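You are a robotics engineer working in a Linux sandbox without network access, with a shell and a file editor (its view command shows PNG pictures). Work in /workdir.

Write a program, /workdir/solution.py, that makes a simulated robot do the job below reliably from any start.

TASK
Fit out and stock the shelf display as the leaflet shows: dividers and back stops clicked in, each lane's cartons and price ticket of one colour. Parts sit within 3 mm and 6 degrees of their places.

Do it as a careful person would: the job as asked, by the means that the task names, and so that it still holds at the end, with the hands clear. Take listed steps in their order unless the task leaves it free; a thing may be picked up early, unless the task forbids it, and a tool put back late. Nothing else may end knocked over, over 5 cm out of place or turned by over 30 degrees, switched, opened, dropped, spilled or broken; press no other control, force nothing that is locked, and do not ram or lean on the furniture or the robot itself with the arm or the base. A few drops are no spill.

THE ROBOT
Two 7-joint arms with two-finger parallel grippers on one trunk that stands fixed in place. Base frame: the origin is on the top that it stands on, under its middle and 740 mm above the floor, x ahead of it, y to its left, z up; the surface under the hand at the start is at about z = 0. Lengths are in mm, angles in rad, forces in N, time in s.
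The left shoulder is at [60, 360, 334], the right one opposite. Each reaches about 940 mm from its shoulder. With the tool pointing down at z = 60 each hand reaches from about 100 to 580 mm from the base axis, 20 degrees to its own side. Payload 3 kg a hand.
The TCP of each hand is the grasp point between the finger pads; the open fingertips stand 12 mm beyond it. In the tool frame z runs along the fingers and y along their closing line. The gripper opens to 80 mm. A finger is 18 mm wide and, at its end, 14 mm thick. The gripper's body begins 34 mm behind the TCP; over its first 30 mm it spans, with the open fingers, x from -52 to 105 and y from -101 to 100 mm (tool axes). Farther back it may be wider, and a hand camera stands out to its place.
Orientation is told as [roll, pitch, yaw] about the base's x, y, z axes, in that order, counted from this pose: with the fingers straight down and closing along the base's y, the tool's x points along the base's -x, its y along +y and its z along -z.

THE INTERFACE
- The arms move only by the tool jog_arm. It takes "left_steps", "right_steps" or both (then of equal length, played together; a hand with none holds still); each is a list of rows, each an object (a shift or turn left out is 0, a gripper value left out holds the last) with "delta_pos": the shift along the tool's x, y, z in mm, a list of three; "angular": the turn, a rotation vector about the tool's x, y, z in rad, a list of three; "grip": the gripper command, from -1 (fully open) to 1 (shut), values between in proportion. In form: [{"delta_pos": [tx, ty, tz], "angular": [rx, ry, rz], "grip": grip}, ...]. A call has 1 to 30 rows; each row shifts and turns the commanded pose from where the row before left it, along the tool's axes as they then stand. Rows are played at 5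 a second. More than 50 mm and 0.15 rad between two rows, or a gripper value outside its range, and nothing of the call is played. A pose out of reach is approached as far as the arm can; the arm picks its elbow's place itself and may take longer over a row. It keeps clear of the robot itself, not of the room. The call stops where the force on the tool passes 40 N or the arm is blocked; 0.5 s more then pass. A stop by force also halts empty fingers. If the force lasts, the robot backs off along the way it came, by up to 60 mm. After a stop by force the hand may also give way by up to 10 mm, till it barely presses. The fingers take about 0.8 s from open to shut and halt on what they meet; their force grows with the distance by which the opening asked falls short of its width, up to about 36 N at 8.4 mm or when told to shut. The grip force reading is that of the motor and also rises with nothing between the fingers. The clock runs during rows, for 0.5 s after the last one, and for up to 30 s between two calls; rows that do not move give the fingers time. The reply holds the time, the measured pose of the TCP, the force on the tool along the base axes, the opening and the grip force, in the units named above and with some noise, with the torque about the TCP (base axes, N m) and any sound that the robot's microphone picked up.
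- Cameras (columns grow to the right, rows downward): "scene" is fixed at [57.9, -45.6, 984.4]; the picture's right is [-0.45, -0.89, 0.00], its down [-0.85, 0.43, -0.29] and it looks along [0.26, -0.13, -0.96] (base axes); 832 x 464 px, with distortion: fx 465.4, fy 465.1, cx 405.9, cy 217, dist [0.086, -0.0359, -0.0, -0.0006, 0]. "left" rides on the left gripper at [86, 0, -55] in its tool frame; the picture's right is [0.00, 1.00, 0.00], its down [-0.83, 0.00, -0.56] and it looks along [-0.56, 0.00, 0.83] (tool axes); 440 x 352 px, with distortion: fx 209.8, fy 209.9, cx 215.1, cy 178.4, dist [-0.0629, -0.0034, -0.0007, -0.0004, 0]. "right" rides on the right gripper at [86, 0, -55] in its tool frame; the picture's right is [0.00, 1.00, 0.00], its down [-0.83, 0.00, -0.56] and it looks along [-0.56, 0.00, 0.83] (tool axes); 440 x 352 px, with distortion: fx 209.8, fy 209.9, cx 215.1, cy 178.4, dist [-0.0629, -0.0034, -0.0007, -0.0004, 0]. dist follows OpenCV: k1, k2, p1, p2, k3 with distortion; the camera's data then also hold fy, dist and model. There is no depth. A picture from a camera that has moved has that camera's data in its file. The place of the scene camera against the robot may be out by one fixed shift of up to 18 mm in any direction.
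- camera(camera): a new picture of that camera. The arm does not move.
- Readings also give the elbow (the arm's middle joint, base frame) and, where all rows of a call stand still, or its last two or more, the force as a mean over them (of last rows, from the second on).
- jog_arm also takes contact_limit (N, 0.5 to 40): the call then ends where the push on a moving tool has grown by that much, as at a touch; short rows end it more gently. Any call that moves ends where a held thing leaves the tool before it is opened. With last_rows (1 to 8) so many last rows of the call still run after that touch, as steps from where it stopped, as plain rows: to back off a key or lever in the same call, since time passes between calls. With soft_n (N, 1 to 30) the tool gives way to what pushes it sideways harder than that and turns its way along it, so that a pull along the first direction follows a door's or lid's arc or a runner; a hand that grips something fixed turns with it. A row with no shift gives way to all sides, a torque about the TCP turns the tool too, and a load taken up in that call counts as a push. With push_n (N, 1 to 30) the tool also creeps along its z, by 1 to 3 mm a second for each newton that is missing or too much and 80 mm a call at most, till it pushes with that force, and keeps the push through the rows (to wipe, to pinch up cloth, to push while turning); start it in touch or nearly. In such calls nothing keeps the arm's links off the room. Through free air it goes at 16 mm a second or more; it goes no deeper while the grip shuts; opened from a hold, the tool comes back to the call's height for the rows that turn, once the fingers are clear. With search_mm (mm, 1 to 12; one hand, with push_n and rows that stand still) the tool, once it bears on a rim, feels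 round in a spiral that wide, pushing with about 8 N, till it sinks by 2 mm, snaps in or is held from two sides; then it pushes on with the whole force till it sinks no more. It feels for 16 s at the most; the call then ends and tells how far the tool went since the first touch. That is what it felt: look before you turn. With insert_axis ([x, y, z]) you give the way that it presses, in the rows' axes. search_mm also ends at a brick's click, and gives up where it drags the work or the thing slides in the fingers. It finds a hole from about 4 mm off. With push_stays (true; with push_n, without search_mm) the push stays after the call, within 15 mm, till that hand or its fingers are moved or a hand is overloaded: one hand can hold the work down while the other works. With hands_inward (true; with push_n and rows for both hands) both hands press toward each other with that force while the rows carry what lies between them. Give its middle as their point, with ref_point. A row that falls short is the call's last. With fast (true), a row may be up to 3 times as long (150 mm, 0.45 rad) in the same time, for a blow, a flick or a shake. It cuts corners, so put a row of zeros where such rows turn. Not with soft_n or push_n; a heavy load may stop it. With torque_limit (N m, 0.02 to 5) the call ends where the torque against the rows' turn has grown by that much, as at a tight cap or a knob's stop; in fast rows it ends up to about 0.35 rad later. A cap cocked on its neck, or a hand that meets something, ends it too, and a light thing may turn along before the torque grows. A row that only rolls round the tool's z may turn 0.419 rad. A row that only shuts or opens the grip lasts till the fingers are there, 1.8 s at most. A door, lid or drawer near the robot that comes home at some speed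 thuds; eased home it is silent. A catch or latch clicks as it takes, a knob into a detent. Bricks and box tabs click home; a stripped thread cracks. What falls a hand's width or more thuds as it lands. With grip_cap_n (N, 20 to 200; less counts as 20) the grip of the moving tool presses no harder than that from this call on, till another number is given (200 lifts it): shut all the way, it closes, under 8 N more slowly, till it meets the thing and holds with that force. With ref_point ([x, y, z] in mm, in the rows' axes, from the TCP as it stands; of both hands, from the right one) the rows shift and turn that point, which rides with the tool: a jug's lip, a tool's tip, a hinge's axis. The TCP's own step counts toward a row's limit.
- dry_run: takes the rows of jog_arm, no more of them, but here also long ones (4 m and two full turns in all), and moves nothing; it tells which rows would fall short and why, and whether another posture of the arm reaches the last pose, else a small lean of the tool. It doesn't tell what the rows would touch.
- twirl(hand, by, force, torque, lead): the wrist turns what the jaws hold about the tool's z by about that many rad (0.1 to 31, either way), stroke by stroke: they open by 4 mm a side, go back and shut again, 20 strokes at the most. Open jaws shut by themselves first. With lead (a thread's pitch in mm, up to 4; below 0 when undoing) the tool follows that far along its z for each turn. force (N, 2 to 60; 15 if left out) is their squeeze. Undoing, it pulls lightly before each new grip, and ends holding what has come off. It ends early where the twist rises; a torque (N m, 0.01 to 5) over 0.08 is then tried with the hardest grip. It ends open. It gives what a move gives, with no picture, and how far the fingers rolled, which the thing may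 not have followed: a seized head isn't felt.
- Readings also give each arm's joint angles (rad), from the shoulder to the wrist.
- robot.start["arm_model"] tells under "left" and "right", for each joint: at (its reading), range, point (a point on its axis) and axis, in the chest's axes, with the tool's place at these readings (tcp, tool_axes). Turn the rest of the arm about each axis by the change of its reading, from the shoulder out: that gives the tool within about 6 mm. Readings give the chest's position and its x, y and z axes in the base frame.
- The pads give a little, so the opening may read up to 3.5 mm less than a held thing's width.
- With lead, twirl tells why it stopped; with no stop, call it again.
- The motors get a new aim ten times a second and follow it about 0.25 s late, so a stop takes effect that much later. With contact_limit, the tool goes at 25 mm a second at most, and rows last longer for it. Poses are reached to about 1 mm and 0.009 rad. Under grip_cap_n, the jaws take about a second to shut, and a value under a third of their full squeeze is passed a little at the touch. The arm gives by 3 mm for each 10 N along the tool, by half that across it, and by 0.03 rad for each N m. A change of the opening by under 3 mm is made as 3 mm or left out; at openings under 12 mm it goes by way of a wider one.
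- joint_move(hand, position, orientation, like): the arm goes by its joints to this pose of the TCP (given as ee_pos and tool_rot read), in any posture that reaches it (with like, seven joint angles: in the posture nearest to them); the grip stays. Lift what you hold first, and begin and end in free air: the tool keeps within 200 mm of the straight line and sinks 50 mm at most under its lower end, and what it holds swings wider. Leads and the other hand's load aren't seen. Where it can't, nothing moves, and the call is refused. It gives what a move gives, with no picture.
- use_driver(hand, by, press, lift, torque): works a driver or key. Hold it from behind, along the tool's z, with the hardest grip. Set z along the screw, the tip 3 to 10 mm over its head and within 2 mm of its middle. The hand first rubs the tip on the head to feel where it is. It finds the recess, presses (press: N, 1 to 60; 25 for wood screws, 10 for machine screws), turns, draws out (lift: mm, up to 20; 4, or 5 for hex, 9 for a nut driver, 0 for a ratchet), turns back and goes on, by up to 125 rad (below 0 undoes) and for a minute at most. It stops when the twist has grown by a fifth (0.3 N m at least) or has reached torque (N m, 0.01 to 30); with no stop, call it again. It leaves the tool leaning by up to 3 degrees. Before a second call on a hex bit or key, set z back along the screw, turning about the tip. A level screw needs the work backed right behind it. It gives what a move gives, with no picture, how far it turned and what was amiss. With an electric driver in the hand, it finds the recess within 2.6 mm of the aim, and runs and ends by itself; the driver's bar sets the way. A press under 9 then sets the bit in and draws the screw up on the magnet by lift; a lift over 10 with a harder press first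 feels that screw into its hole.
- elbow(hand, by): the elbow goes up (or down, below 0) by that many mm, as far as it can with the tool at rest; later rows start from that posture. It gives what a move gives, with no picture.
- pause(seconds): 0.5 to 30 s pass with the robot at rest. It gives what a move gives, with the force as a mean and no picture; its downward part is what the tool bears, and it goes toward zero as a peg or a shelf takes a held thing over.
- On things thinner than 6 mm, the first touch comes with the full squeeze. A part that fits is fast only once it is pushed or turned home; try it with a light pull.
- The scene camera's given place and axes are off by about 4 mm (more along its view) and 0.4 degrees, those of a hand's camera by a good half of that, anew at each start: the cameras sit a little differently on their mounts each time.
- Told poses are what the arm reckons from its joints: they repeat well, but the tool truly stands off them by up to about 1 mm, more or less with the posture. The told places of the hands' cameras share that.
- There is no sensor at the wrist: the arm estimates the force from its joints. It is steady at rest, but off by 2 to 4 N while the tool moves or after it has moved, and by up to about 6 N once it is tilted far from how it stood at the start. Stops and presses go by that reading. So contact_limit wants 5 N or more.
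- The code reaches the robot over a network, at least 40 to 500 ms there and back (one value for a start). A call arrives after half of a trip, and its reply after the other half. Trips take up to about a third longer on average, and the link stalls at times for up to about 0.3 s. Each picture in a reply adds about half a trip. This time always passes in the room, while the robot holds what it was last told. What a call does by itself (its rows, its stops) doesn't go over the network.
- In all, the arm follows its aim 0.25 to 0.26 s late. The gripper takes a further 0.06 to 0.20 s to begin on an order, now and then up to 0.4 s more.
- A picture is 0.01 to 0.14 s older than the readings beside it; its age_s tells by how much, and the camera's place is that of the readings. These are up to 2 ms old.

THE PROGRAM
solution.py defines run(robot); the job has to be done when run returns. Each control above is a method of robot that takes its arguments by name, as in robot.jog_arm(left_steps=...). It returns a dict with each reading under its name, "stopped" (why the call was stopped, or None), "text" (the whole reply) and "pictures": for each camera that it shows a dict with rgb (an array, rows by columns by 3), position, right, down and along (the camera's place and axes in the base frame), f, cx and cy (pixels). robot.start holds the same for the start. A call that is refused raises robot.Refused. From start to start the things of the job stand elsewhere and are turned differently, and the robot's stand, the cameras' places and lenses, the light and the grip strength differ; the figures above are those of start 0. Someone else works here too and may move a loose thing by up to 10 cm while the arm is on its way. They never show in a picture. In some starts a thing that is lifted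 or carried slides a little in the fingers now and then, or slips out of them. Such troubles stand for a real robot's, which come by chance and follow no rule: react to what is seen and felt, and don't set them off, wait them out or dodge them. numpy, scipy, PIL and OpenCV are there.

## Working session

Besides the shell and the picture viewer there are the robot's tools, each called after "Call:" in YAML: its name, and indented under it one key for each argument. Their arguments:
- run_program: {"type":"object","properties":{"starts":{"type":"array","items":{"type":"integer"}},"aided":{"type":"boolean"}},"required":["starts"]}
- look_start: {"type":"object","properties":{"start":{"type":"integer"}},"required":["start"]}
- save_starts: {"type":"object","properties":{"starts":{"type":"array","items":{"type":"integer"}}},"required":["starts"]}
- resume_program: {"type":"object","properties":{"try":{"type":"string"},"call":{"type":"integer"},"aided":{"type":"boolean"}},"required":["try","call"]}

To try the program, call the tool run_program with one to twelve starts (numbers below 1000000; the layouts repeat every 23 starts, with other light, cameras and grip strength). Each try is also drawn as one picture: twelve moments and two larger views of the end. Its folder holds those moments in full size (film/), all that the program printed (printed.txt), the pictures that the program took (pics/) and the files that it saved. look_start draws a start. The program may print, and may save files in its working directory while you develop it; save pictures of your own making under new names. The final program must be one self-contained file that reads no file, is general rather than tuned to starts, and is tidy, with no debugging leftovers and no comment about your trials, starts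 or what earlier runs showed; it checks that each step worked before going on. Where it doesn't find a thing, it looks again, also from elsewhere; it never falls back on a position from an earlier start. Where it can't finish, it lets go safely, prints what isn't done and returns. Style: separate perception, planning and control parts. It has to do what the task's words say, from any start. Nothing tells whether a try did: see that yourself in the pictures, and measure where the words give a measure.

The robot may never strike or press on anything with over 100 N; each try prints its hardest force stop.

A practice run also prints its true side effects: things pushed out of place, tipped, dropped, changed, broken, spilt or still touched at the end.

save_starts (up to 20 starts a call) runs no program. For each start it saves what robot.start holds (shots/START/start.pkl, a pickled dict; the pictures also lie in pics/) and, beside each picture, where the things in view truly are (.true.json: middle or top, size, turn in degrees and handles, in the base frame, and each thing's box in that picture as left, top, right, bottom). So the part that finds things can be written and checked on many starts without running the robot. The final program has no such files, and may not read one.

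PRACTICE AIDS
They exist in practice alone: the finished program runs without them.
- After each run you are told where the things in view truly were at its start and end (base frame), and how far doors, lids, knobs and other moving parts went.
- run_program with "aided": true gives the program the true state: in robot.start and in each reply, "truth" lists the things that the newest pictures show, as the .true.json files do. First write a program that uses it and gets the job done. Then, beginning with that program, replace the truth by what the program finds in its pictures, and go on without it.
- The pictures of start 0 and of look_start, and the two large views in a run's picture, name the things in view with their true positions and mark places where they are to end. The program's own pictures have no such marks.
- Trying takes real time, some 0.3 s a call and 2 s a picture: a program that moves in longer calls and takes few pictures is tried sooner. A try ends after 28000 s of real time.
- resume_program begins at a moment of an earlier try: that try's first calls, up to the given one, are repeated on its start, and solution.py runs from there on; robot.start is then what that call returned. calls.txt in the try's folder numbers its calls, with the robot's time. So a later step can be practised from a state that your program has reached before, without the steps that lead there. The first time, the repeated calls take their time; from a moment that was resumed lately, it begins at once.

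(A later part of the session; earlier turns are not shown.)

Call:
run_program:
  starts: [6,7,8,9,11,12,15,17,18,19,20,22]
  aided: true

```text
start 6: the program ran to its end; ended at 1609 s after 821 calls; force stops 0; side effects: none; picture: runs/025_start6/film.png
truly, at the start (base frame, mm): display base middle [305.0, -140.0, 14.0], turned -90.0 degrees; front fence middle [266.0, -314.0, 27.0], turned -87.0 degrees; price ticket middle [222.0, -391.0, 23.0], turned -87.0 degrees; descaler carton middle [551.0, -402.0, 40.0], turned -69.0 degrees; front fence middle [270.0, -389.0, 27.0], turned -87.0 degrees; price ticket middle [225.0, -466.0, 23.0], turned -87.0 degrees; drain cleaner carton middle [460.0, -273.0, 40.0], turned -88.0 degrees; drain cleaner carton middle [453.0, -591.0, 40.0], turned 147.0 degrees; front fence middle [273.0, -463.0, 27.0], turned -87.0 degrees; price ticket middle [218.0, -316.0, 23.0], turned -87.0 degrees; cistern block carton middle [465.0, -366.0, 40.0], turned -108.0 degrees; cistern block carton middle [461.0, -148.0, 40.0], turned 168.0 degrees; display header middle [390.0, 154.0, 71.0], turned -92.0 degrees; lane divider middle [238.0, 229.0, 33.0], turned -92.0 degrees; lane divider middle [236.0, 183.0, 33.0], turned -92.0 degrees; lane divider middle [234.0, 137.0, 33.0], turned -92.0 degrees
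truly, at the end (base frame, mm): display base middle [305.0, -139.0, 14.0], turned -90.0 degrees; front fence middle [241.0, -74.0, 26.0], turned -90.0 degrees; price ticket middle [217.0, -73.0, 22.0], turned 91.0 degrees; descaler carton middle [266.0, -71.0, 47.0], turned 91.0 degrees; descaler carton middle [304.0, -73.0, 47.0], turned 90.0 degrees; front fence middle [241.0, -206.0, 26.0], turned -90.0 degrees; price ticket middle [217.0, -139.0, 22.0], turned 90.0 degrees; drain cleaner carton middle [303.0, -140.0, 47.0], turned 90.0 degrees; drain cleaner carton middle [264.0, -140.0, 47.0], turned 90.0 degrees; front fence middle [241.0, -139.0, 26.0], turned 90.0 degrees; price ticket middle [217.0, -206.0, 22.0], turned -90.0 degrees; cistern block carton middle [267.0, -208.0, 47.0], turned 90.0 degrees; cistern block carton middle [302.0, -205.0, 47.0], turned -90.0 degrees; display header middle [391.0, -139.0, 70.0], turned -90.0 degrees; lane divider middle [305.0, -40.0, 32.0], turned -90.0 degrees; lane divider middle [305.0, -106.0, 32.0], turned -90.0 degrees
real 1958 cpu 162 sim 1609 calls 819 setbacks 5 open 0

start 7: the program ran to its end; ended at 1780 s after 970 calls; force stops 0; side effects: none; picture: runs/025_start7/film.png
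truly, at the start (base frame, mm): display base middle [305.0, -140.0, 14.0], turned -90.0 degrees; front fence middle [250.0, -332.0, 27.0], turned -89.0 degrees; price ticket middle [204.0, -408.0, 23.0], turned -89.0 degrees; descaler carton middle [446.0, -533.0, 40.0], turned 143.0 degrees; descaler carton middle [506.0, -326.0, 40.0], turned 177.0 degrees; front fence middle [252.0, -407.0, 27.0], turned -89.0 degrees; price ticket middle [206.0, -483.0, 23.0], turned -89.0 degrees; drain cleaner carton middle [139.0, -162.0, 40.0], turned -104.0 degrees; drain cleaner carton middle [459.0, -457.0, 40.0], turned 71.0 degrees; front fence middle [254.0, -482.0, 27.0], turned -89.0 degrees; price ticket middle [202.0, -333.0, 23.0], turned -89.0 degrees; cistern block carton middle [393.0, -348.0, 40.0], turned 99.0 degrees; cistern block carton middle [477.0, -262.0, 40.0], turned 110.0 degrees; display header middle [381.0, 165.0, 71.0], turned -82.0 degrees; lane divider middle [218.0, 213.0, 33.0], turned -82.0 degrees; lane divider middle [224.0, 168.0, 33.0], turned -82.0 degrees
truly, at the end (base frame, mm): display base middle [304.0, -140.0, 14.0], turned -90.0 degrees; front fence middle [240.0, -75.0, 26.0], turned 91.0 degrees; price ticket middle [214.0, -75.0, 22.0], turned 90.0 degrees; descaler carton middle [302.0, -74.0, 47.0], turned -89.0 degrees; descaler carton middle [264.0, -73.0, 47.0], turned 91.0 degrees; front fence middle [240.0, -206.0, 26.0], turned 90.0 degrees; price ticket middle [198.0, -140.0, 9.0], turned 90.0 degrees; drain cleaner carton middle [302.0, -141.0, 47.0], turned 90.0 degrees; drain cleaner carton middle [265.0, -141.0, 47.0], turned 91.0 degrees; front fence middle [240.0, -141.0, 26.0], turned -90.0 degrees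; price ticket middle [217.0, -207.0, 22.0], turned -91.0 degrees; cistern block carton middle [265.0, -211.0, 47.0], turned -90.0 degrees; cistern block carton middle [302.0, -206.0, 47.0], turned -89.0 degrees; display header middle [390.0, -140.0, 70.0], turned -90.0 degrees; lane divider middle [304.0, -41.0, 32.0], turned -90.0 degrees; lane divider middle [304.0, -107.0, 32.0], turned -90.0 degrees
real 2196 cpu 212 sim 1780 calls 967 setbacks 5 open 1

start 8: the program ran to its end; ended at 1651 s after 927 calls; force stops 0; side effects: none; picture: runs/025_start8/film.png
truly, at the start (base frame, mm): display base middle [305.0, -240.0, 14.0], turned -90.0 degrees; front fence middle [211.0, -439.0, 27.0], turned -86.0 degrees; price ticket middle [168.0, -517.0, 23.0], turned -86.0 degrees; descaler carton middle [544.0, -505.0, 40.0], turned -124.0 degrees; descaler carton middle [590.0, -404.0, 40.0], turned -70.0 degrees; front fence middle [216.0, -514.0, 27.0], turned -86.0 degrees; price ticket middle [174.0, -592.0, 23.0], turned -86.0 degrees; drain cleaner carton middle [80.0, -203.0, 40.0], turned 99.0 degrees; drain cleaner carton middle [272.0, -666.0, 40.0], turned -3.0 degrees; front fence middle [222.0, -589.0, 27.0], turned -86.0 degrees; price ticket middle [163.0, -442.0, 23.0], turned -86.0 degrees; cistern block carton middle [393.0, -410.0, 40.0], turned -59.0 degrees; cistern block carton middle [472.0, -473.0, 40.0], turned -119.0 degrees; display header middle [369.0, 24.0, 71.0], turned -85.0 degrees; lane divider middle [209.0, 79.0, 33.0], turned -85.0 degrees; lane divider middle [213.0, 34.0, 33.0], turned -85.0 degrees
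truly, at the end (base frame, mm): display base middle [351.0, -211.0, 14.0], turned -86.0 degrees; front fence middle [292.0, -281.0, 26.0], turned -86.0 degrees; price ticket middle [259.0, -150.0, 22.0], turned 94.0 degrees; descaler carton middle [345.0, -143.0, 47.0], turned 93.0 degrees; descaler carton middle [308.0, -145.0, 47.0], turned -86.0 degrees; front fence middle [441.0, -336.0, 6.0], turned -82.0 degrees; price ticket middle [263.0, -217.0, 22.0], turned 93.0 degrees; drain cleaner carton middle [312.0, -214.0, 47.0], turned -87.0 degrees; drain cleaner carton middle [349.0, -212.0, 47.0], turned -87.0 degrees; front fence middle [284.0, -150.0, 26.0], turned 94.0 degrees; price ticket middle [268.0, -283.0, 22.0], turned 94.0 degrees; cistern block carton middle [316.0, -282.0, 47.0], turned -87.0 degrees; cistern block carton middle [353.0, -281.0, 47.0], turned 93.0 degrees; display header middle [439.0, -206.0, 70.0], turned -86.0 degrees; lane divider middle [358.0, -310.0, 32.0], turned -86.0 degrees; lane divider middle [345.0, -112.0, 32.0], turned -87.0 degrees
real 2014 cpu 231 sim 1651 calls 921 setbacks 5 open 1

start 9: the program ran to its end; ended at 1955 s after 958 calls; force stops 0; side effects: none; picture: runs/025_start9/film.png
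truly, at the start (base frame, mm): display base middle [305.0, -340.0, 14.0], turned -90.0 degrees; front fence middle [156.0, -530.0, 27.0], turned -77.0 degrees; price ticket middle [127.0, -614.0, 23.0], turned -77.0 degrees; descaler carton middle [418.0, -787.0, 40.0], turned -89.0 degrees; descaler carton middle [551.0, -569.0, 40.0], turned -103.0 degrees; front fence middle [173.0, -603.0, 27.0], turned -77.0 degrees; price ticket middle [144.0, -687.0, 23.0], turned -77.0 degrees; drain cleaner carton middle [342.0, -534.0, 40.0], turned -152.0 degrees; drain cleaner carton middle [569.0, -745.0, 40.0], turned -147.0 degrees; front fence middle [191.0, -676.0, 27.0], turned -77.0 degrees; price ticket middle [109.0, -541.0, 23.0], turned -77.0 degrees; cistern block carton middle [482.0, -607.0, 40.0], turned -94.0 degrees; cistern block carton middle [471.0, -514.0, 40.0], turned -145.0 degrees; display header middle [393.0, -43.0, 71.0], turned -90.0 degrees; lane divider middle [238.0, 27.0, 33.0], turned -90.0 degrees; lane divider middle [238.0, -19.0, 33.0], turned -90.0 degrees
truly, at the end (base frame, mm): display base middle [363.0, -306.0, 14.0], turned -86.0 degrees; front fence middle [300.0, -310.0, 26.0], turned -86.0 degrees; price ticket middle [271.0, -246.0, 22.0], turned -85.0 degrees; descaler carton middle [319.0, -243.0, 47.0], turned -86.0 degrees; descaler carton middle [355.0, -240.0, 47.0], turned 95.0 degrees; front fence middle [295.0, -244.0, 26.0], turned 94.0 degrees; price ticket middle [275.0, -313.0, 22.0], turned 94.0 degrees; drain cleaner carton middle [323.0, -309.0, 47.0], turned -86.0 degrees; drain cleaner carton middle [360.0, -306.0, 47.0], turned 94.0 degrees; front fence middle [305.0, -377.0, 26.0], turned -86.0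 degrees; price ticket middle [280.0, -378.0, 22.0], turned 94.0 degrees; cistern block carton middle [329.0, -375.0, 47.0], turned 94.0 degrees; cistern block carton middle [366.0, -371.0, 47.0], turned 94.0 degrees; display header middle [449.0, -300.0, 70.0], turned -86.0 degrees; lane divider middle [356.0, -207.0, 32.0], turned -86.0 degrees; lane divider middle [361.0, -273.0, 32.0], turned -86.0 degrees
real 2331 cpu 195 sim 1955 calls 950 setbacks 7 open 0

start 11: the program ran to its end; ended at 1557 s after 863 calls; force stops 0; side effects: none; picture: runs/025_start11/film.png
truly, at the start (base frame, mm): display base middle [305.0, -140.0, 14.0], turned -90.0 degrees; front fence middle [277.0, -322.0, 27.0], turned -91.0 degrees; price ticket middle [228.0, -396.0, 23.0], turned -91.0 degrees; descaler carton middle [612.0, -508.0, 40.0], turned 17.0 degrees; descaler carton middle [467.0, -395.0, 40.0], turned -76.0 degrees; front fence middle [276.0, -397.0, 27.0], turned -91.0 degrees; price ticket middle [227.0, -471.0, 23.0], turned -91.0 degrees; drain cleaner carton middle [464.0, -75.0, 40.0], turned 23.0 degrees; drain cleaner carton middle [411.0, -586.0, 40.0], turned -124.0 degrees; front fence middle [275.0, -472.0, 27.0], turned -91.0 degrees; price ticket middle [229.0, -321.0, 23.0], turned -91.0 degrees; cistern block carton middle [405.0, -402.0, 40.0], turned -90.0 degrees; cistern block carton middle [474.0, -253.0, 40.0], turned -115.0 degrees; display header middle [323.0, 175.0, 71.0], turned -71.0 degrees; lane divider middle [154.0, 191.0, 33.0], turned -71.0 degrees; lane divider middle [168.0, 147.0, 33.0], turned -71.0 degrees
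truly, at the end (base frame, mm): display base middle [305.0, -139.0, 14.0], turned -90.0 degrees; front fence middle [240.0, -74.0, 26.0], turned -89.0 degrees; price ticket middle [216.0, -73.0, 22.0], turned 90.0 degrees; descaler carton middle [302.0, -73.0, 47.0], turned -90.0 degrees; descaler carton middle [266.0, -71.0, 47.0], turned 91.0 degrees; front fence middle [241.0, -205.0, 26.0], turned -90.0 degrees; price ticket middle [216.0, -139.0, 22.0], turned 90.0 degrees; drain cleaner carton middle [302.0, -139.0, 47.0], turned -90.0 degrees; drain cleaner carton middle [264.0, -140.0, 47.0], turned 90.0 degrees; front fence middle [240.0, -140.0, 26.0], turned -90.0 degrees; price ticket middle [217.0, -206.0, 22.0], turned -90.0 degrees; cistern block carton middle [265.0, -209.0, 47.0], turned -91.0 degrees; cistern block carton middle [303.0, -206.0, 47.0], turned 90.0 degrees; display header middle [390.0, -139.0, 70.0], turned -90.0 degrees; lane divider middle [305.0, -238.0, 32.0], turned -90.0 degrees; lane divider middle [304.0, -40.0, 32.0], turned -90.0 degrees
real 1955 cpu 170 sim 1556 calls 860 setbacks 6 open 0

start 12: the program ran to its end; ended at 1970 s after 936 calls; force stops 0; side effects: none; picture: runs/025_start12/film.png
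truly, at the start (base frame, mm): display base middle [368.0, -45.0, 14.0], turned 78.0 degrees; front fence middle [263.0, -227.0, 27.0], turned -90.0 degrees; price ticket middle [215.0, -302.0, 23.0], turned -90.0 degrees; descaler carton middle [149.0, -443.0, 40.0], turned -49.0 degrees; descaler carton middle [574.0, -279.0, 40.0], turned -77.0 degrees; front fence middle [263.0, -302.0, 27.0], turned -90.0 degrees; price ticket middle [215.0, -377.0, 23.0], turned -90.0 degrees; drain cleaner carton middle [152.0, -82.0, 40.0], turned 5.0 degrees; drain cleaner carton middle [380.0, -461.0, 40.0], turned 39.0 degrees; front fence middle [263.0, -377.0, 27.0], turned -90.0 degrees; price ticket middle [215.0, -227.0, 23.0], turned -90.0 degrees; cistern block carton middle [409.0, -370.0, 40.0], turned 101.0 degrees; cistern block carton middle [464.0, -219.0, 40.0], turned -36.0 degrees; display header middle [453.0, 219.0, 71.0], turned -100.0 degrees; lane divider middle [312.0, 314.0, 33.0], turned -100.0 degrees; lane divider middle [304.0, 269.0, 33.0], turned -100.0 degrees
truly, at the end (base frame, mm): display base middle [367.0, -45.0, 14.0], turned 78.0 degrees; front fence middle [415.0, -123.0, 26.0], turned 78.0 degrees; price ticket middle [439.0, -128.0, 22.0], turned 78.0 degrees; descaler carton middle [130.0, -465.0, 40.0], turned 74.0 degrees; descaler carton middle [355.0, -110.0, 47.0], turned -102.0 degrees; front fence middle [443.0, 7.0, 26.0], turned 78.0 degrees; price ticket middle [453.0, -63.0, 22.0], turned -102.0 degrees; drain cleaner carton middle [369.0, -45.0, 47.0], turned 78.0 degrees; drain cleaner carton middle [470.0, -178.0, 21.0], turned -45.0 degrees; front fence middle [429.0, -58.0, 26.0], turned -102.0 degrees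; price ticket middle [467.0, 2.0, 22.0], turned 78.0 degrees; cistern block carton middle [383.0, 20.0, 47.0], turned 78.0 degrees; cistern block carton middle [419.0, 11.0, 47.0], turned -102.0 degrees; display header middle [283.0, -26.0, 70.0], turned 78.0 degrees; lane divider middle [388.0, 52.0, 32.0], turned 78.0 degrees; lane divider middle [346.0, -141.0, 32.0], turned 78.0 degrees
real 2279 cpu 157 sim 1970 calls 932 setbacks 13 open 2

start 15: the program ran to its end; ended at 1973 s after 1059 calls; force stops 1, the hardest at 43 N; side effects: none; picture: runs/025_start15/film.png
truly, at the start (base frame, mm): display base middle [305.0, -340.0, 14.0], turned -90.0 degrees; front fence middle [197.0, -549.0, 27.0], turned -93.0 degrees; price ticket middle [145.0, -621.0, 23.0], turned -93.0 degrees; descaler carton middle [542.0, -755.0, 40.0], turned -2.0 degrees; descaler carton middle [447.0, -520.0, 40.0], turned -65.0 degrees; front fence middle [193.0, -624.0, 27.0], turned -93.0 degrees; price ticket middle [141.0, -696.0, 23.0], turned -93.0 degrees; drain cleaner carton middle [349.0, -543.0, 40.0], turned -106.0 degrees; drain cleaner carton middle [374.0, -797.0, 40.0], turned 95.0 degrees; front fence middle [188.0, -699.0, 27.0], turned -93.0 degrees; price ticket middle [149.0, -547.0, 23.0], turned -93.0 degrees; cistern block carton middle [460.0, -619.0, 40.0], turned -117.0 degrees; cistern block carton middle [464.0, -410.0, 40.0], turned 65.0 degrees; display header middle [322.0, -103.0, 71.0], turned -89.0 degrees; lane divider middle [166.0, -36.0, 33.0], turned -89.0 degrees; lane divider middle [167.0, -82.0, 33.0], turned -89.0 degrees
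truly, at the end (base frame, mm): display base middle [361.0, -339.0, 14.0], turned -89.0 degrees; price ticket middle [272.0, -275.0, 22.0], turned -89.0 degrees; descaler carton middle [358.0, -274.0, 47.0], turned -89.0 degrees; descaler carton middle [321.0, -274.0, 47.0], turned 91.0 degrees; price ticket middle [435.0, -76.0, 2.0], turned -45.0 degrees; drain cleaner carton middle [322.0, -340.0, 47.0], turned -89.0 degrees; drain cleaner carton middle [359.0, -340.0, 47.0], turned -90.0 degrees; cistern block carton middle [360.0, -407.0, 47.0], turned 91.0 degrees; cistern block carton middle [323.0, -407.0, 47.0], turned -89.0 degrees; display header middle [447.0, -338.0, 70.0], turned -89.0 degrees; lane divider middle [360.0, -240.0, 32.0], turned -90.0 degrees; lane divider middle [361.0, -306.0, 32.0], turned -89.0 degrees; lane divider middle [362.0, -372.0, 32.0], turned -89.0 degrees; lane divider middle [362.0, -438.0, 32.0], turned -89.0 degrees; back stop middle [395.0, -339.0, 36.0], turned -89.0 degrees; back stop middle [395.0, -273.0, 36.0], turned -89.0 degrees
CAPPED
real 2402 cpu 237 sim 1972 calls 1044 setbacks 15 open 0

start 17: the program ran to its end; ended at 1273 s after 725 calls; force stops 0; side effects: none; picture: runs/025_start17/film.png
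truly, at the start (base frame, mm): display base middle [295.0, -324.0, 14.0], turned -12.0 degrees; front fence middle [209.0, -514.0, 27.0], turned -106.0 degrees; price ticket middle [141.0, -572.0, 23.0], turned -106.0 degrees; descaler carton middle [617.0, -747.0, 40.0], turned -150.0 degrees; descaler carton middle [561.0, -581.0, 40.0], turned -61.0 degrees; front fence middle [188.0, -586.0, 27.0], turned -106.0 degrees; price ticket middle [121.0, -644.0, 23.0], turned -106.0 degrees; drain cleaner carton middle [364.0, -525.0, 40.0], turned -68.0 degrees; drain cleaner carton middle [444.0, -729.0, 40.0], turned -21.0 degrees; front fence middle [167.0, -658.0, 27.0], turned -106.0 degrees; price ticket middle [162.0, -500.0, 23.0], turned -106.0 degrees; cistern block carton middle [370.0, -665.0, 40.0], turned -61.0 degrees; cistern block carton middle [425.0, -577.0, 40.0], turned -95.0 degrees; display header middle [464.0, -56.0, 71.0], turned -86.0 degrees; lane divider middle [305.0, 3.0, 33.0], turned -86.0 degrees; lane divider middle [308.0, -43.0, 33.0], turned -86.0 degrees
truly, at the end (base frame, mm): display base middle [350.0, -299.0, 14.0], turned -7.0 degrees; price ticket middle [274.0, -379.0, 22.0], turned 173.0 degrees; descaler carton middle [278.0, -328.0, 47.0], turned 173.0 degrees; descaler carton middle [284.0, -293.0, 47.0], turned 173.0 degrees; price ticket middle [339.0, -387.0, 22.0], turned 173.0 degrees; drain cleaner carton middle [350.0, -301.0, 47.0], turned -7.0 degrees; drain cleaner carton middle [346.0, -338.0, 47.0], turned 173.0 degrees; price ticket middle [405.0, -395.0, 22.0], turned 173.0 degrees; cistern block carton middle [416.0, -310.0, 47.0], turned 173.0 degrees; cistern block carton middle [415.0,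 -346.0, 47.0], turned 173.0 degrees; display header middle [361.0, -214.0, 70.0], turned -7.0 degrees; lane divider middle [318.0, -295.0, 32.0], turned -7.0 degrees; lane divider middle [383.0, -303.0, 32.0], turned -7.0 degrees; lane divider middle [252.0, -287.0, 32.0], turned -7.0 degrees; lane divider middle [449.0, -311.0, 32.0], turned -7.0 degrees; back stop middle [355.0, -266.0, 36.0], turned -7.0 degrees
real 1616 cpu 171 sim 1273 calls 720 setbacks 1 open 0

start 18: the program ran to its end; ended at 1293 s after 723 calls; force stops 0; side effects: none; picture: runs/025_start18/film.png
truly, at the start (base frame, mm): display base middle [242.0, -75.0, 14.0], turned 90.0 degrees; front fence middle [254.0, -245.0, 27.0], turned -95.0 degrees; price ticket middle [200.0, -316.0, 23.0], turned -95.0 degrees; descaler carton middle [227.0, -540.0, 40.0], turned -77.0 degrees; descaler carton middle [402.0, -241.0, 40.0], turned -63.0 degrees; front fence middle [248.0, -320.0, 27.0], turned -95.0 degrees; price ticket middle [194.0, -390.0, 23.0], turned -95.0 degrees; drain cleaner carton middle [418.0, -104.0, 40.0], turned -109.0 degrees; drain cleaner carton middle [333.0, -523.0, 40.0], turned 14.0 degrees; front fence middle [242.0, -394.0, 27.0], turned -95.0 degrees; price ticket middle [206.0, -241.0, 23.0], turned -95.0 degrees; cistern block carton middle [401.0, -344.0, 40.0], turned 20.0 degrees; cistern block carton middle [467.0, -224.0, 40.0], turned -106.0 degrees; display header middle [454.0, 169.0, 71.0], turned -96.0 degrees; lane divider middle [308.0, 255.0, 33.0], turned -96.0 degrees; lane divider middle [303.0, 209.0, 33.0], turned -96.0 degrees
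truly, at the end (base frame, mm): display base middle [241.0, -75.0, 14.0], turned 90.0 degrees; price ticket middle [329.0, -142.0, 22.0], turned -91.0 degrees; descaler carton middle [281.0, -144.0, 47.0], turned -90.0 degrees; descaler carton middle [242.0, -141.0, 47.0], turned -90.0 degrees; price ticket middle [329.0, -76.0, 22.0], turned -90.0 degrees; drain cleaner carton middle [281.0, -75.0, 47.0], turned -91.0 degrees; drain cleaner carton middle [244.0, -75.0, 47.0], turned 90.0 degrees; price ticket middle [330.0, -9.0, 22.0], turned -90.0 degrees; cistern block carton middle [244.0, -10.0, 47.0], turned 90.0 degrees; cistern block carton middle [280.0, -6.0, 47.0], turned -90.0 degrees; display header middle [155.0, -74.0, 70.0], turned 90.0 degrees; lane divider middle [242.0, -42.0, 32.0], turned 89.0 degrees; lane divider middle [241.0, -174.0, 32.0], turned 90.0 degrees; lane divider middle [242.0, 24.0, 32.0], turned 90.0 degrees; lane divider middle [241.0, -108.0, 32.0], turned 89.0 degrees; back stop middle [207.0, -141.0, 36.0], turned 90.0 degrees
real 1661 cpu 145 sim 1293 calls 722 setbacks 0 open 0

start 19: the program ran to its end; ended at 1833 s after 1001 calls; force stops 0; side effects: none; picture: runs/025_start19/film.png
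truly, at the start (base frame, mm): display base middle [305.0, -140.0, 14.0], turned -90.0 degrees; front fence middle [263.0, -327.0, 27.0], turned -90.0 degrees; price ticket middle [215.0, -402.0, 23.0], turned -90.0 degrees; descaler carton middle [100.0, -503.0, 40.0], turned -55.0 degrees; descaler carton middle [475.0, -331.0, 40.0], turned -62.0 degrees; front fence middle [263.0, -402.0, 27.0], turned -90.0 degrees; price ticket middle [215.0, -477.0, 23.0], turned -90.0 degrees; drain cleaner carton middle [129.0, -194.0, 40.0], turned -40.0 degrees; drain cleaner carton middle [458.0, -490.0, 40.0], turned -72.0 degrees; front fence middle [263.0, -477.0, 27.0], turned -90.0 degrees; price ticket middle [215.0, -327.0, 23.0], turned -90.0 degrees; cistern block carton middle [414.0, -342.0, 40.0], turned -90.0 degrees; cistern block carton middle [455.0, -114.0, 40.0], turned -22.0 degrees; display header middle [324.0, 100.0, 71.0], turned -109.0 degrees; lane divider middle [200.0, 215.0, 33.0], turned -109.0 degrees; lane divider middle [185.0, 172.0, 33.0], turned -109.0 degrees
truly, at the end (base frame, mm): display base middle [304.0, -140.0, 14.0], turned -90.0 degrees; front fence middle [240.0, -74.0, 26.0], turned 90.0 degrees; price ticket middle [216.0, -74.0, 22.0], turned 90.0 degrees; descaler carton middle [262.0, -73.0, 47.0], turned -89.0 degrees; descaler carton middle [301.0, -75.0, 47.0], turned 91.0 degrees; front fence middle [240.0, -206.0, 26.0], turned 90.0 degrees; price ticket middle [262.0, -402.0, 23.0], turned -92.0 degrees; drain cleaner carton middle [264.0, -140.0, 47.0], turned 90.0 degrees; drain cleaner carton middle [301.0, -140.0, 47.0], turned 90.0 degrees; front fence middle [240.0, -140.0, 26.0], turned 91.0 degrees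; price ticket middle [214.0, -206.0, 22.0], turned 90.0 degrees; cistern block carton middle [264.0, -207.0, 47.0], turned 89.0 degrees; cistern block carton middle [302.0, -206.0, 47.0], turned 90.0 degrees; display header middle [324.0, 99.0, 71.0], turned -109.0 degrees; lane divider middle [304.0, -40.0, 33.0], turned -90.0 degrees; lane divider middle [304.0, -107.0, 32.0], turned -90.0 degrees
CAPPED
real 2281 cpu 208 sim 1833 calls 997 setbacks 15 open 0

start 20: the program ran to its end; ended at 1451 s after 797 calls; force stops 0; side effects: none; picture: runs/025_start20/film.png
truly, at the start (base frame, mm): display base middle [284.0, -405.0, 14.0], turned 179.0 degrees; front fence middle [205.0, -589.0, 27.0], turned -117.0 degrees; price ticket middle [128.0, -635.0, 23.0], turned -117.0 degrees; descaler carton middle [309.0, -880.0, 40.0], turned 73.0 degrees; descaler carton middle [573.0, -684.0, 40.0], turned -116.0 degrees; front fence middle [171.0, -656.0, 27.0], turned -117.0 degrees; price ticket middle [94.0, -702.0, 23.0], turned -117.0 degrees; drain cleaner carton middle [440.0, -489.0, 40.0], turned -86.0 degrees; drain cleaner carton middle [491.0, -822.0, 40.0], turned 114.0 degrees; front fence middle [137.0, -723.0, 27.0], turned -117.0 degrees; price ticket middle [162.0, -568.0, 23.0], turned -117.0 degrees; cistern block carton middle [447.0, -669.0, 40.0], turned -58.0 degrees; cistern block carton middle [399.0, -593.0, 40.0], turned 91.0 degrees; display header middle [355.0, -173.0, 71.0], turned -105.0 degrees; lane divider middle [223.0, -66.0, 33.0], turned -105.0 degrees; lane divider middle [211.0, -110.0, 33.0], turned -105.0 degrees
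truly, at the end (base frame, mm): display base middle [325.0, -445.0, 14.0], turned 172.0 degrees; front fence middle [335.0, -382.0, 26.0], turned -8.0 degrees; price ticket middle [404.0, -368.0, 22.0], turned -8.0 degrees; descaler carton middle [391.0, -453.0, 47.0], turned 172.0 degrees; descaler carton middle [396.0, -416.0, 47.0], turned -9.0 degrees; front fence middle [269.0, -373.0, 26.0], turned -9.0 degrees; price ticket middle [338.0, -358.0, 22.0], turned -9.0 degrees; drain cleaner carton middle [331.0, -406.0, 47.0], turned -9.0 degrees; drain cleaner carton middle [325.0, -443.0, 47.0], turned 172.0 degrees; front fence middle [399.0, -391.0, 26.0], turned 172.0 degrees; price ticket middle [272.0, -349.0, 22.0], turned -8.0 degrees; cistern block carton middle [266.0, -395.0, 47.0], turned -8.0 degrees; cistern block carton middle [259.0, -433.0, 47.0], turned 172.0 degrees; display header middle [312.0, -530.0, 70.0], turned 172.0 degrees; lane divider middle [423.0, -460.0, 32.0], turned 172.0 degrees; lane divider middle [358.0, -450.0, 32.0], turned 172.0 degrees
real 1781 cpu 173 sim 1451 calls 795 setbacks 0 open 1

start 22: the program ran to its end; ended at 1601 s after 873 calls; force stops 0; side effects: none; picture: runs/025_start22/film.png
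truly, at the start (base frame, mm): display base middle [305.0, -40.0, 14.0], turned -90.0 degrees; front fence middle [217.0, -211.0, 27.0], turned -90.0 degrees; price ticket middle [169.0, -286.0, 23.0], turned -90.0 degrees; descaler carton middle [560.0, -306.0, 40.0], turned -90.0 degrees; descaler carton middle [369.0, -204.0, 40.0], turned -78.0 degrees; front fence middle [217.0, -286.0, 27.0], turned -90.0 degrees; price ticket middle [168.0, -361.0, 23.0], turned -90.0 degrees; drain cleaner carton middle [161.0, 7.0, 40.0], turned 122.0 degrees; drain cleaner carton middle [470.0, -411.0, 40.0], turned 166.0 degrees; front fence middle [216.0, -361.0, 27.0], turned -90.0 degrees; price ticket middle [169.0, -211.0, 23.0], turned -90.0 degrees; cistern block carton middle [400.0, -342.0, 40.0], turned -110.0 degrees; cistern block carton middle [492.0, -236.0, 40.0], turned -93.0 degrees; display header middle [384.0, 254.0, 71.0], turned -85.0 degrees; lane divider middle [223.0, 309.0, 33.0], turned -85.0 degrees; lane divider middle [227.0, 263.0, 33.0], turned -85.0 degrees
truly, at the end (base frame, mm): display base middle [305.0, -40.0, 14.0], turned -90.0 degrees; front fence middle [240.0, 25.0, 26.0], turned 90.0 degrees; price ticket middle [216.0, 26.0, 22.0], turned 90.0 degrees; descaler carton middle [302.0, 26.0, 47.0], turned 91.0 degrees; descaler carton middle [264.0, 28.0, 47.0], turned 90.0 degrees; front fence middle [241.0, -106.0, 26.0], turned 91.0 degrees; price ticket middle [217.0, -40.0, 22.0], turned 91.0 degrees; drain cleaner carton middle [264.0, -40.0, 47.0], turned -90.0 degrees; drain cleaner carton middle [303.0, -40.0, 47.0], turned -90.0 degrees; front fence middle [241.0, -40.0, 26.0], turned 90.0 degrees; price ticket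 middle [217.0, -107.0, 22.0], turned -89.0 degrees; cistern block carton middle [303.0, -106.0, 47.0], turned 90.0 degrees; cistern block carton middle [266.0, -109.0, 47.0], turned 90.0 degrees; display header middle [393.0, -40.0, 70.0], turned -90.0 degrees; lane divider middle [304.0, 59.0, 32.0], turned -90.0 degrees; lane divider middle [304.0, -7.0, 32.0], turned -90.0 degrees
real 1927 cpu 150 sim 1601 calls 870 setbacks 3 open 0
```

```bash
cd /workdir; for s in 6 7 8 9 11 12 15 17 19 20 22; do echo "== $s"; grep -E "SETBACK|PRINT|CHANGED|FIND" runs/025_start$s/trace.txt | cut -c1-150 | sed 's/SETBACK the //'; done
```

```text
== 6
 441  861.8 orange carton is not seen to stand as it was put
 444  868.3 PRINT refused 444 joint_move it found no way there; nothing moved [ 0.  -0.9  0.   2.   0.   1.2  0. ]
 454  884.1   CHANGED header [393.3 155.1   8.  -92.6   0. ]  | true [-3.3 -1.1  0.5] dyaw 1 tilt 0/0
 697 1346.8 orange ticket did not go home
 707 1365.1 orange ticket did not go home
 719 1387.8 orange ticket did not go home
 726 1399.3 orange ticket needs another way down
 807 1579.8 PRINT refused 807 joint_move it found no way there; nothing moved [ 0.  -0.9  0.   2.   0.   1.2  0. ]
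== 7
 201  389.5 PRINT refused 201 joint_move it found no way there; nothing moved [ 0.6 -0.1  0.   2.6  1.6  0.2 -2.4]
 345  649.4 SETBACK something has moved
 372  700.4 SETBACK something has moved
 442  827.6 PRINT refused 442 joint_move it found no way there; nothing moved [ 0.  -0.9  0.   2.   0.   1.2  0. ]
 512  957.0 PRINT refused 512 joint_move it found no way there; nothing moved [ 1.6  0.5 -1.6  2.3  1.1  0.1 -2. ]
 844 1534.8 orange ticket did not go home
 863 1586.2 orange ticket is not seen to stand as it was put
 877 1609.3   CHANGED orange ticket [ 287.1 -355.1    8.  -100.5    0. ]  | true [ 3.9 -0.9  0. ] dyaw 0 tilt 14/0
 946 1728.8   CHANGED orange ticket [ 208.6 -139.8    6.6   90.2    2.5] unseated | true [ -9.9  -0.1 -12.6] dyaw -0 tilt 61/2
 953 1749.2 orange ticket needs another grasp
 965 1767.2   CHANGED orange ticket [ 209.8 -139.3    6.5   90.1    4.9]  | true [-10.5  -0.6 -12.4] dyaw -0 tilt 61/5
 967 1780.4 PRINT Not done: the ticket at [  0. -88.] on the base.
== 8
 266  468.2 back stop needs another grasp
 376  667.8 right arm was stopped (right hand): the held thing left the tool; the commanded pose is now the measured one
 376  667.8 fence slipped out of the fingers
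 393  696.2   CHANGED fence [ 422.9 -337.1    1.5   96.6   90. ]  | true [-0.8 -1.1  4.5] dyaw 1 tilt 89/90
 577 1025.3 PRINT refused 577 joint_move it found no way there; nothing moved [-0.3 -1.1  1.   2.9 -2.  -0.5 -0.3]
 638 1120.7 PRINT refused 638 joint_move it found no way there; nothing moved [ 0.   0.4  1.5  2.4 -1.2  0.4  1. ]
 639 1121.9 PRINT refused 639 joint_move it found no way there; nothing moved [ 0.   0.4  1.5  2.4 -1.2  0.4  1. ]
 640 1122.9 PRINT refused 640 joint_move it found no way there; nothing moved [ 0.   0.4  1.5  2.4 -1.2  0.4  1. ]
 652 1142.7 orange carton slipped out of the fingers
 659 1154.8   CHANGED orange carton [ 110.2 -176.7   17.   106.8   90. ]  | true [-0.5  0.1 -0. ] dyaw 0 tilt 90/90
 821 1457.8 PRINT refused 821 joint_move it found no way there; nothing moved [ 0.1 -0.5  0.4  2.9 -2.4 -0.2 -0.2]
 824 1460.5 orange ticket needs another way down
 824 1460.5 PRINT refused 824 joint_move it found no way there; nothing moved [-0.  -0.5 -0.   2.9 -1.5  0.5 -0.3]
 918 1636.9   CHANGED fence [ 422.2 -338.2    4.7   97.6   88.9]  | true [-0.1 -0.2  0.9] dyaw 0 tilt 89/89
 921 1650.8 PRINT Not done: the fence at [  0. -64.] on the base.
== 9
 245  513.7 back stop needs another grasp
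 349  725.1 PRINT refused 349 joint_move it found no way there; nothing moved [-0.6 -0.6 -0.1  2.9 -1.5 -0.1 -1.7]
 351  729.2 PRINT refused 351 joint_move it found no way there; nothing moved [-0.2 -0.4 -0.1  2.9 -2.4 -0.5 -2.6]
 351  729.2 PRINT refused 351 joint_move it found no way there; nothing moved [-0.4 -0.5 -0.1  2.9 -2.  -0.3 -2.1]
 702 1437.7 PRINT refused 702 joint_move it found no way there; nothing moved [ 0.3 -0.4 -0.6  2.6  2.  -0.2 -0. ]
 756 1544.4 orange ticket did not go home
 773 1580.8 orange ticket did not go home
 790 1615.6 orange ticket did not go home
 807 1652.4 orange ticket did not go home
 810 1661.1 PRINT refused 810 joint_move it found no way there; nothing moved [-0.5 -0.5 -0.1  2.9  1.   0.2  1.3]
 840 1725.3 PRINT refused 840 joint_move it found no way there; nothing moved [ 0.2 -0.5 -0.1  2.8  1.9 -0.2  0.3]
 858 1759.8 orange ticket did not go home
 875 1795.2 orange ticket did not go home
 878 1805.6 PRINT refused 878 joint_move it found no way there; nothing moved [ 0.2 -0.5 -0.   2.9  0.1 -0.4 -0. ]
 881 1813.7 PRINT refused 881 joint_move it found no way there; nothing moved [-0.1 -0.5  0.1  2.9 -2.6 -0.2 -0.6]
== 11
 256  481.9 back stop is not seen where it was
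 266  502.0   CHANGED back stop [ 342.1 -431.1    8.   -97.5    0. ]  
 403  743.4 PRINT refused 403 joint_move it found no way there; nothing moved [-0.3 -0.3  0.3  2.3  1.9 -0.2 -1.8]
 405  746.5 PRINT refused 405 joint_move it found no way there; nothing moved [ 0.2 -0.4  0.1  2.5  1.1  0.2 -2.3]
 527  958.6 PRINT refused 527 joint_move it found no way there; nothing moved [ 0.  -0.9  0.   2.   0.   1.2  0. ]
 724 1294.3 orange ticket did not go home
 733 1310.0 orange ticket did not go home
 744 1328.7 orange ticket did not go home
 757 1352.3 orange ticket did not go home
 799 1440.7 orange ticket needs another way down
== 12
   2    3.8 PRINT refused 2 joint_move it found no way there; nothing moved [ 0.  -0.9  0.   2.   0.   1.2  0. ]
  40   99.6 divider slipped out of the fingers
  46  112.7 PRINT refused 46 joint_move it found no way there; nothing moved [ 0.  -0.9  0.   2.   0.   1.2  0. ]
  57  132.1   CHANGED divider [ 311.5  313.3    8.  -100.3    0. ]  | true [0.5 0.7 0. ] dyaw 0 tilt 0/0
 183  378.9 PRINT refused 183 joint_move it found no way there; nothing moved [ 0.  -0.9  0.   2.   0.   1.2  0. ]
 248  551.1 back stop did not go home
 253  558.1 back stop needs another way down
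 263  577.0 back stop needs another way down
 280  655.5 back stop did not go home
 284  663.6 back stop needs another way down
 304  704.3 back stop is not seen where it was
 316  731.3   CHANGED back stop [225.  -10.7   0.   -2.4   0. ]  
 334  773.4 PRINT refused 334 joint_move it found no way there; nothing moved [-0.6  0.2  1.7  2.1 -0.3  1.4 -3. ]
 439  975.3 SETBACK something has moved
 464 1027.8 fence needs another way down
 468 1038.3 SETBACK something has moved
 699 1498.1 blue carton slipped out of the fingers
 706 1510.5   CHANGED blue carton [ 129.8 -464.     0.    73.7    0. ]  | true [ 0.2 -1.   0. ] dyaw 0 tilt 0/0
 762 1616.5 right arm was stopped (right hand): the held thing left the tool; the commanded pose is now the measured one
 762 1616.5 orange carton slipped out of the fingers
 770 1633.5   CHANGED orange carton [ 443.  -207.1   17.   133.9   90. ]  | true [-1.9  1.4  4. ] dyaw 1 tilt 90/90
 923 1936.5   CHANGED orange carton [ 441.  -205.8   20.1  134.6   90. ]  | true [ 0.5 -0.2  0.9] dyaw 0 tilt 90/90
 932 1970.3 PRINT Not done: the carton at [-66.  -39.5] on the base.
 932 1970.3 PRINT Not done: the carton at [  0.  -39.5] on the base.
== 15
 172  326.9 PRINT refused 172 joint_move it found no way there; nothing moved [ 0.  -0.9  0.   2.   0.   1.2  0. ]
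 189  357.8 PRINT refused 189 joint_move it found no way there; nothing moved [ 0.4 -0.5 -0.2  2.8 -1.6 -0.1 -2.5]
 190  359.4 PRINT refused 190 joint_move it found no way there; nothing moved [ 0.4 -0.5 -0.2  2.8 -1.6 -0.1 -2.5]
 192  361.6 PRINT refused 192 joint_move it found no way there; nothing moved [ 0.  -0.6 -0.4  2.8 -0.8  0.4 -1.7]
 319  590.0 PRINT refused 319 joint_move it found no way there; nothing moved [-0.4 -0.5 -0.   2.8 -1.6 -0.1 -1.3]
 320  591.7 PRINT refused 320 joint_move it found no way there; nothing moved [-0.4 -0.5 -0.   2.8 -1.6 -0.1 -1.3]
 327  605.8 SETBACK something has moved
 329  611.5 PRINT refused 329 joint_move it found no way there; nothing moved [ 0.2 -0.4  0.1  2.8 -1.2  0.2 -0.9]
 330  614.0 PRINT refused 330 joint_move it found no way there; nothing moved [ 0.2 -0.4  0.1  2.8 -1.2  0.2 -0.9]
 341  635.6 PRINT refused 341 joint_move it found no way there; nothing moved [-0.  -0.3  0.   2.7 -2.5 -0.4 -2.2]
 347  647.1 SETBACK something has moved
 349  653.0 PRINT refused 349 joint_move it found no way there; nothing moved [ 0.1 -0.4  0.2  2.8 -1.1  0.2 -0.9]
 350  655.4 PRINT refused 350 joint_move it found no way there; nothing moved [ 0.1 -0.4  0.2  2.8 -1.1  0.2 -0.9]
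 361  677.0 PRINT refused 361 joint_move it found no way there; nothing moved [-0.1 -0.3  0.   2.7 -2.5 -0.4 -2.2]
 373  726.0 fence did not go home
 574 1102.9 blue carton slipped out of the fingers
 582 1118.0   CHANGED blue carton [ 446.5 -516.8    0.   129.7    0. ]  | true [ 0.5 -0.2  0. ] dyaw 0 tilt 0/0
 806 1519.1 PRINT refused 806 joint_move it found no way there; nothing moved [ 0.3 -0.5  0.   2.9  2.7 -0.2  0.7]
 822 1545.7 orange ticket did not go home
 839 1576.2 orange ticket did not go home
 856 1607.2 orange ticket did not go home
 873 1638.1 orange ticket did not go home
 876 1646.4 PRINT refused 876 joint_move it found no way there; nothing moved [-0.3 -0.4 -0.3  2.8  0.7  0.3 -0.4]
 880 1651.7 orange ticket needs another way down
 891 1691.4 orange ticket did not go home
 896 1698.7 orange ticket needs another way down
 921 1739.2 orange ticket needs another grasp
 927 1749.4 orange ticket is not seen where it was
 964 1817.7 fingers missed the orange ticket
1016 1910.9 PRINT refused 1016 joint_move it found no way there; nothing moved [ 0.  -0.9  0.   2.   0.   1.2  0. ]
1033 1950.5 orange ticket is not seen where it was
== 17
 349  621.2 PRINT refused 349 joint_move it found no way there; nothing moved [-0.7 -0.5 -0.4  2.9 -1.5  0.  -1.2]
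 383  691.3 PRINT refused 383 joint_move it found no way there; nothing moved [ 0.  -0.4 -0.   2.7 -2.7 -0.5 -1.9]
 383  691.3 PRINT refused 383 joint_move it found no way there; nothing moved [-0.1 -0.4 -0.   2.7 -2.1 -0.3 -1.6]
 467  828.1 orange carton is not seen to stand as it was put
 494  896.7 PRINT refused 494 joint_move it found no way there; nothing moved [-0.1 -0.1 -0.1  2.6  1.5 -0.1 -0.3]
 496  899.6 PRINT refused 496 joint_move it found no way there; nothing moved [ 0.2 -0.4  0.1  2.9  2.4 -0.4 -0.4]
== 19
 277  503.7 back stop cannot be passed on as it is held
 392  711.2 PRINT refused 392 joint_move it found no way there; nothing moved [ 0.9  0.8  0.5  1.  -0.4  1.1  0.1]
 574 1024.6 SETBACK something has moved
 585 1048.5 PRINT refused 585 joint_move it found no way there; nothing moved [ 0.  -0.9  0.   2.   0.   1.2  0. ]
 596 1069.3 SETBACK something has moved
 612 1103.9 PRINT refused 612 joint_move it found no way there; nothing moved [ 0.  -0.9  0.   2.   0.   1.2  0. ]
 628 1128.2 blue carton is not seen to stand as it was put
 644 1158.7   CHANGED blue carton [478.3  -3.2   0.   32.8   0. ]  | true [0.7 0.2 0. ] dyaw 0 tilt 0/0
 669 1206.8 blue carton did not go home
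 682 1227.0 blue carton did not go home
 860 1537.6 SETBACK something has moved
 870 1560.7 PRINT refused 870 joint_move it found no way there; nothing moved [ 0.  -0.9 -0.   2.   0.   1.2  0. ]
 919 1666.6 orange ticket did not go home
 929 1683.1 orange ticket did not go home
 939 1699.7 orange ticket did not go home
 948 1715.0 orange ticket did not go home
 954 1723.6 orange ticket needs another way down
 964 1770.8 orange ticket did not go home
 979 1798.1 orange ticket is not seen to stand as it was put
 994 1825.4   CHANGED orange ticket [ 258.  -402.7    8.   -91.5    0. ]  | true [4.  0.7 0. ] dyaw -1 tilt 14/0
 997 1832.7 orange ticket needs another grasp
== 20
 190  362.5 PRINT refused 190 joint_move it found no way there; nothing moved [ 0.  -0.9  0.   2.   0.   1.2  0. ]
 653 1179.2 PRINT refused 653 joint_move it found no way there; nothing moved [ 0.  -0.9  0.   2.   0.   1.2  0. ]
 795 1450.7 PRINT Not done: the divider at [99.  0.] on the base.
== 22
   2    3.4 PRINT refused 2 joint_move it found no way there; nothing moved [ 0.  -0.9  0.   2.   0.   1.2  0. ]
 363  680.7 SETBACK something has moved
 420  790.7 PRINT refused 420 joint_move it found no way there; nothing moved [ 0.  -0.9  0.   2.   0.   1.2  0. ]
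 462  870.5 SETBACK something has moved
 477  906.9 SETBACK something has moved
 580 1093.7 PRINT refused 580 joint_move it found no way there; nothing moved [ 0.  -0.9  0.   2.   0.   1.2  0. ]
```

```bash
cd /workdir; cat dev/tr.py; awk '$1>=676 && $1<=730 || /^      (take|leave)/ && f {print} {f=($1>=676 && $1<=730)||(/^      /&&f)}' runs/025_start6/trace.txt | cut -c1-190
```

```text
# compact view of a trace: python3 dev/tr.py RUN START [from to] ; one line per carry
import sys,re,glob
f=glob.glob(f'/workdir/runs/{int(sys.argv[1]):03d}_start{sys.argv[2]}*/trace.txt')[0]
lo,hi=(int(sys.argv[3]),int(sys.argv[4])) if len(sys.argv)>4 else (0,1e9)
out='';n=0
def sq(s): return re.sub(r'\s+',' ',s).replace('[ ','[').replace(' ]',']').replace('. ',' ').replace('.]',']')
for l in open(f):
    m=re.match(r'\s*(\d+)\s+([\d.]+) (.*)',l)
    if m: n=int(m[1]); t=m[3].strip()
    else: t=l.strip()
    if not lo<=n<=hi: continue
    t=sq(t)
    if t.startswith('CARRY'): out+=f"\n{n} "+re.sub(r'\[(-?\d+)\S* (-?\d+)\S* [^\]]*\]',r'(\1,\2)',t[6:]).replace('cost ','c').replace('-> ','>').replace(' seat','')
    elif t.startswith(('take','leave')): w=t.split(); out+=f" {w[1][0]}"+(f"{w[3]}<{re.search(r'lean(\d+)',t)[1]}" if w[0]=='leave' else '')
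    elif t.startswith('shut'): out+=' g'+t.split()[1]
    elif t.startswith('ins'):
        e=re.search(r'\[(.*?)\]',t)[1].split()
        if 'touch' in t or 'push_n' in t: out+=(' T' if 'push_n' not in t else ' S' if 'search' in t else ' P')+(','.join(e) if 'push_n' not in t else e[2])+('!' if 'snap' in t else '')
    elif t.startswith('held'):
        e=[float(x) for x in re.search(r'\[(.*?)\]',t)[1].split()]
        if max(map(abs,e[:3]))>1.2 or max(map(abs,e[3:]))>1.2: out+=' HELD'+str(e).replace(' ','')
    elif t.startswith('locate4') and ' v1' in t and float(re.search(r' m(-?[\d.]+)',t)[1])>=0: out+=' V'+re.findall(r'\[(.*?)\]',t)[1].replace(' ',',')+re.search(r' (m-?[\d.]+)',t)[1]
    elif t.startswith('SETBACK'): out+=' **'+t[12:60]
    elif t.startswith('RELEAVE'): out+=f'\n   {n} re'
    elif t.startswith('jog') and not re.search(r'\] \[.(hardest|stops so)',t): out+=' J('+t[4:110]+')'
print(out)
 680 1312.6   locate5 orange ticket [ 226.7 -465.6] [-0.3 -0.1  0.   0.   0.   0.7] m0.84 n42 t1.0 v1 | true [-1.6 -0.7  0. ] dyaw -0 tilt 0/0
 680 1312.6   locate5 orange ticket [ 226.7 -465.6] [-0.3 -0.1  0.   0.   0.   0.7] m0.84 n42 t1.0 v1 | true [-1.6 -0.7  0. ] dyaw -0 tilt 0/0
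 682 1319.4   locate3 orange ticket [ 226.6 -465.3] [-0.1 -0.9  0.   0.   0.  -0.6] m0.60 n72 t0.8 v1 | true [-0.7 -0.8  0. ] dyaw 0 tilt 0/0
 682 1319.4   locate3 orange ticket [ 226.6 -465.3] [ 0.2 -0.7  0.   0.   0.  -0.4] m0.64 n136 t0.8 v2 | true [-0.9 -0.5  0. ] dyaw 0 tilt 0/0
 686 1325.4   shut 47.2 18.0 [ 1.4 -1.1  0.8] 
 693 1337.1   held [ 0.   0.1  0.1 -0.1 -0.3  0. ] [0.69, 0.68, 0.65, 0.45] | true [-0.5 -0.2  0.1] dyaw -1 tilt 35/35
 693 1337.1   base [ 0.8 -0.2 -0.1  0.   0.  -0.2] m0.67 n1426
 695 1343.5   held [ 0.  -0.  -0.  -0.  -0.1  0. ] [0.51, 0.5, 0.46, 0.62] | true [ 0.3  0.2 -0.3] dyaw 0 tilt 14/14
 695 1343.5   base [ 0.3 -0.6 -0.5  0.   0.  -0.1] m0.63 n840
 697 1346.8    ins [ 43.8 -29.2  92.1] [ 1.2 -0.7  2.4]  row 3 (right hand): the arm was blocked (arm near the robot's body); the commanded pose is now the measured one 
 697 1346.8 SETBACK the orange ticket did not go home
 699 1351.1   RELEAVE [ 216.7 -140.     7.    90.1    0. ] right c5.0 w48 o51.2 tip[ 0.  0. 22.] lean59 n3 h140 q[ 0.5 -0.2  0.8  2.7 -0.8  0.9 -1.6]
 702 1353.7   held [-0.   0.1  0.1 -0.1  0.2 -0. ] [0.64, 0.65, 0.53, 0.41] | true [-0.4  0.6 -0.1] dyaw -0 tilt 34/34
 702 1353.7   base [-0.4  0.6 -0.3  0.   0.  -0. ] m0.67 n1474
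 704 1360.5   held [-0.1 -0.1 -0.1 -0.  -0.1  0. ] [0.51, 0.55, 0.51, 0.48] | true [-0.2  0.4  0. ] dyaw 0 tilt 14/15
 704 1360.5   base [ 0.4 -0.5 -0.2  0.   0.   0. ] m0.65 n869
 707 1365.1    ins [ 38.1 -25.4  84.1] [0.6 0.3 2.6]  row 2 (right hand): the arm was blocked (arm near the robot's body); the commanded pose is now the measured one 
 707 1365.1 SETBACK the orange ticket did not go home
 708 1366.0    jog [ 231.7 -101.9  119.5] [ 0.1 -0.6  1.3] row 1 (right hand): the arm was blocked (arm near the robot's body); the commanded pose is now the measured one 
 709 1369.6   RELEAVE [ 216.8 -140.     7.    90.1    0. ] right c4.9 w48 o51.2 tip[ 0.  0. 23.] lean59 n3 h140 q[ 0.5 -0.2  0.8  2.7 -0.8  0.9 -1.6]
 712 1372.2   held [ 0.   0.1  0.1 -0.   0.1 -0. ] [0.66, 0.62, 0.55, 0.39] | true [-0.4 -0.3  0. ] dyaw -0 tilt 34/34
 712 1372.2   base [-0.6  0.6 -0.3  0.   0.  -0. ] m0.67 n1469
 714 1378.6   held [-13.2  -0.   10.7   0.    3.3  -0. ] [0.54, 0.52, 0.45, 0.65] | true [-0.7  4.2 16.1] dyaw 0 tilt 14/13
 714 1378.6   base [ 0.9 -0.7 -0.3  0.   0.   0. ] m0.64 n869
 719 1387.8    ins [ 18.1 -12.2  59. ] [ 1.6 -0.2  2.5]  row 4 (right hand): the arm was blocked (arm near the robot's body); the commanded pose is now the measured one 
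 719 1387.8 SETBACK the orange ticket did not go home
 720 1388.7    jog [ 217.  -121.9  111.6] [ 1.6 -0.1  2.4] row 1 (right hand): the arm was blocked (arm near the robot's body); the commanded pose is now the measured one 
 721 1392.7   RELEAVE [ 271.5 -388.6    8.   -87.6    0. ] right c0.3 w48 o62.0 tip[ 0.  2. 39.] lean55 n2 h140 q[-0.  -0.1 -0.   2.6 -0.1  1.6 -0.1]
 726 1399.3   held [-13.8  -0.   10.   -0.    1.2   0. ] [0.46, 0.45, 0.58, 0.63] | true [ 2.8 -0.4 33.7] dyaw -0 tilt 3/1
 726 1399.3   tray [0. 0. 0. 0. 0. 0.] m0.63 n40
 726 1399.3 SETBACK the orange ticket needs another way down
 726 1399.3   RELEAVE [ 271.5 -388.6    8.   -87.6    0. ] right c0.3 w48 o62.0 tip[ 0.  2. 56.] lean54 n2 h140 q[-0.  -0.2 -0.   2.6 -0.1  1.7 -0.1]
 728 1400.8   held [-0. -0. -0. -0. -0.  0.] [0.58, 0.6, 0.61, 0.59] | true [ 1.4  0.1 33.2] dyaw -0 tilt 4/0
 728 1400.8   tray [0. 0. 0. 0. 0. 0.] m0.59 n40
 730 1408.0   held [ 0.   0.   0.1 -0.   0.   0. ] [0.57, 0.56, 0.53, 0.5] | true [ 1.9 -0.2 33.4] dyaw -0 tilt 4/0
 730 1408.0   tray [0. 0. 0. 0. 0. 0.] m0.50 n40
```

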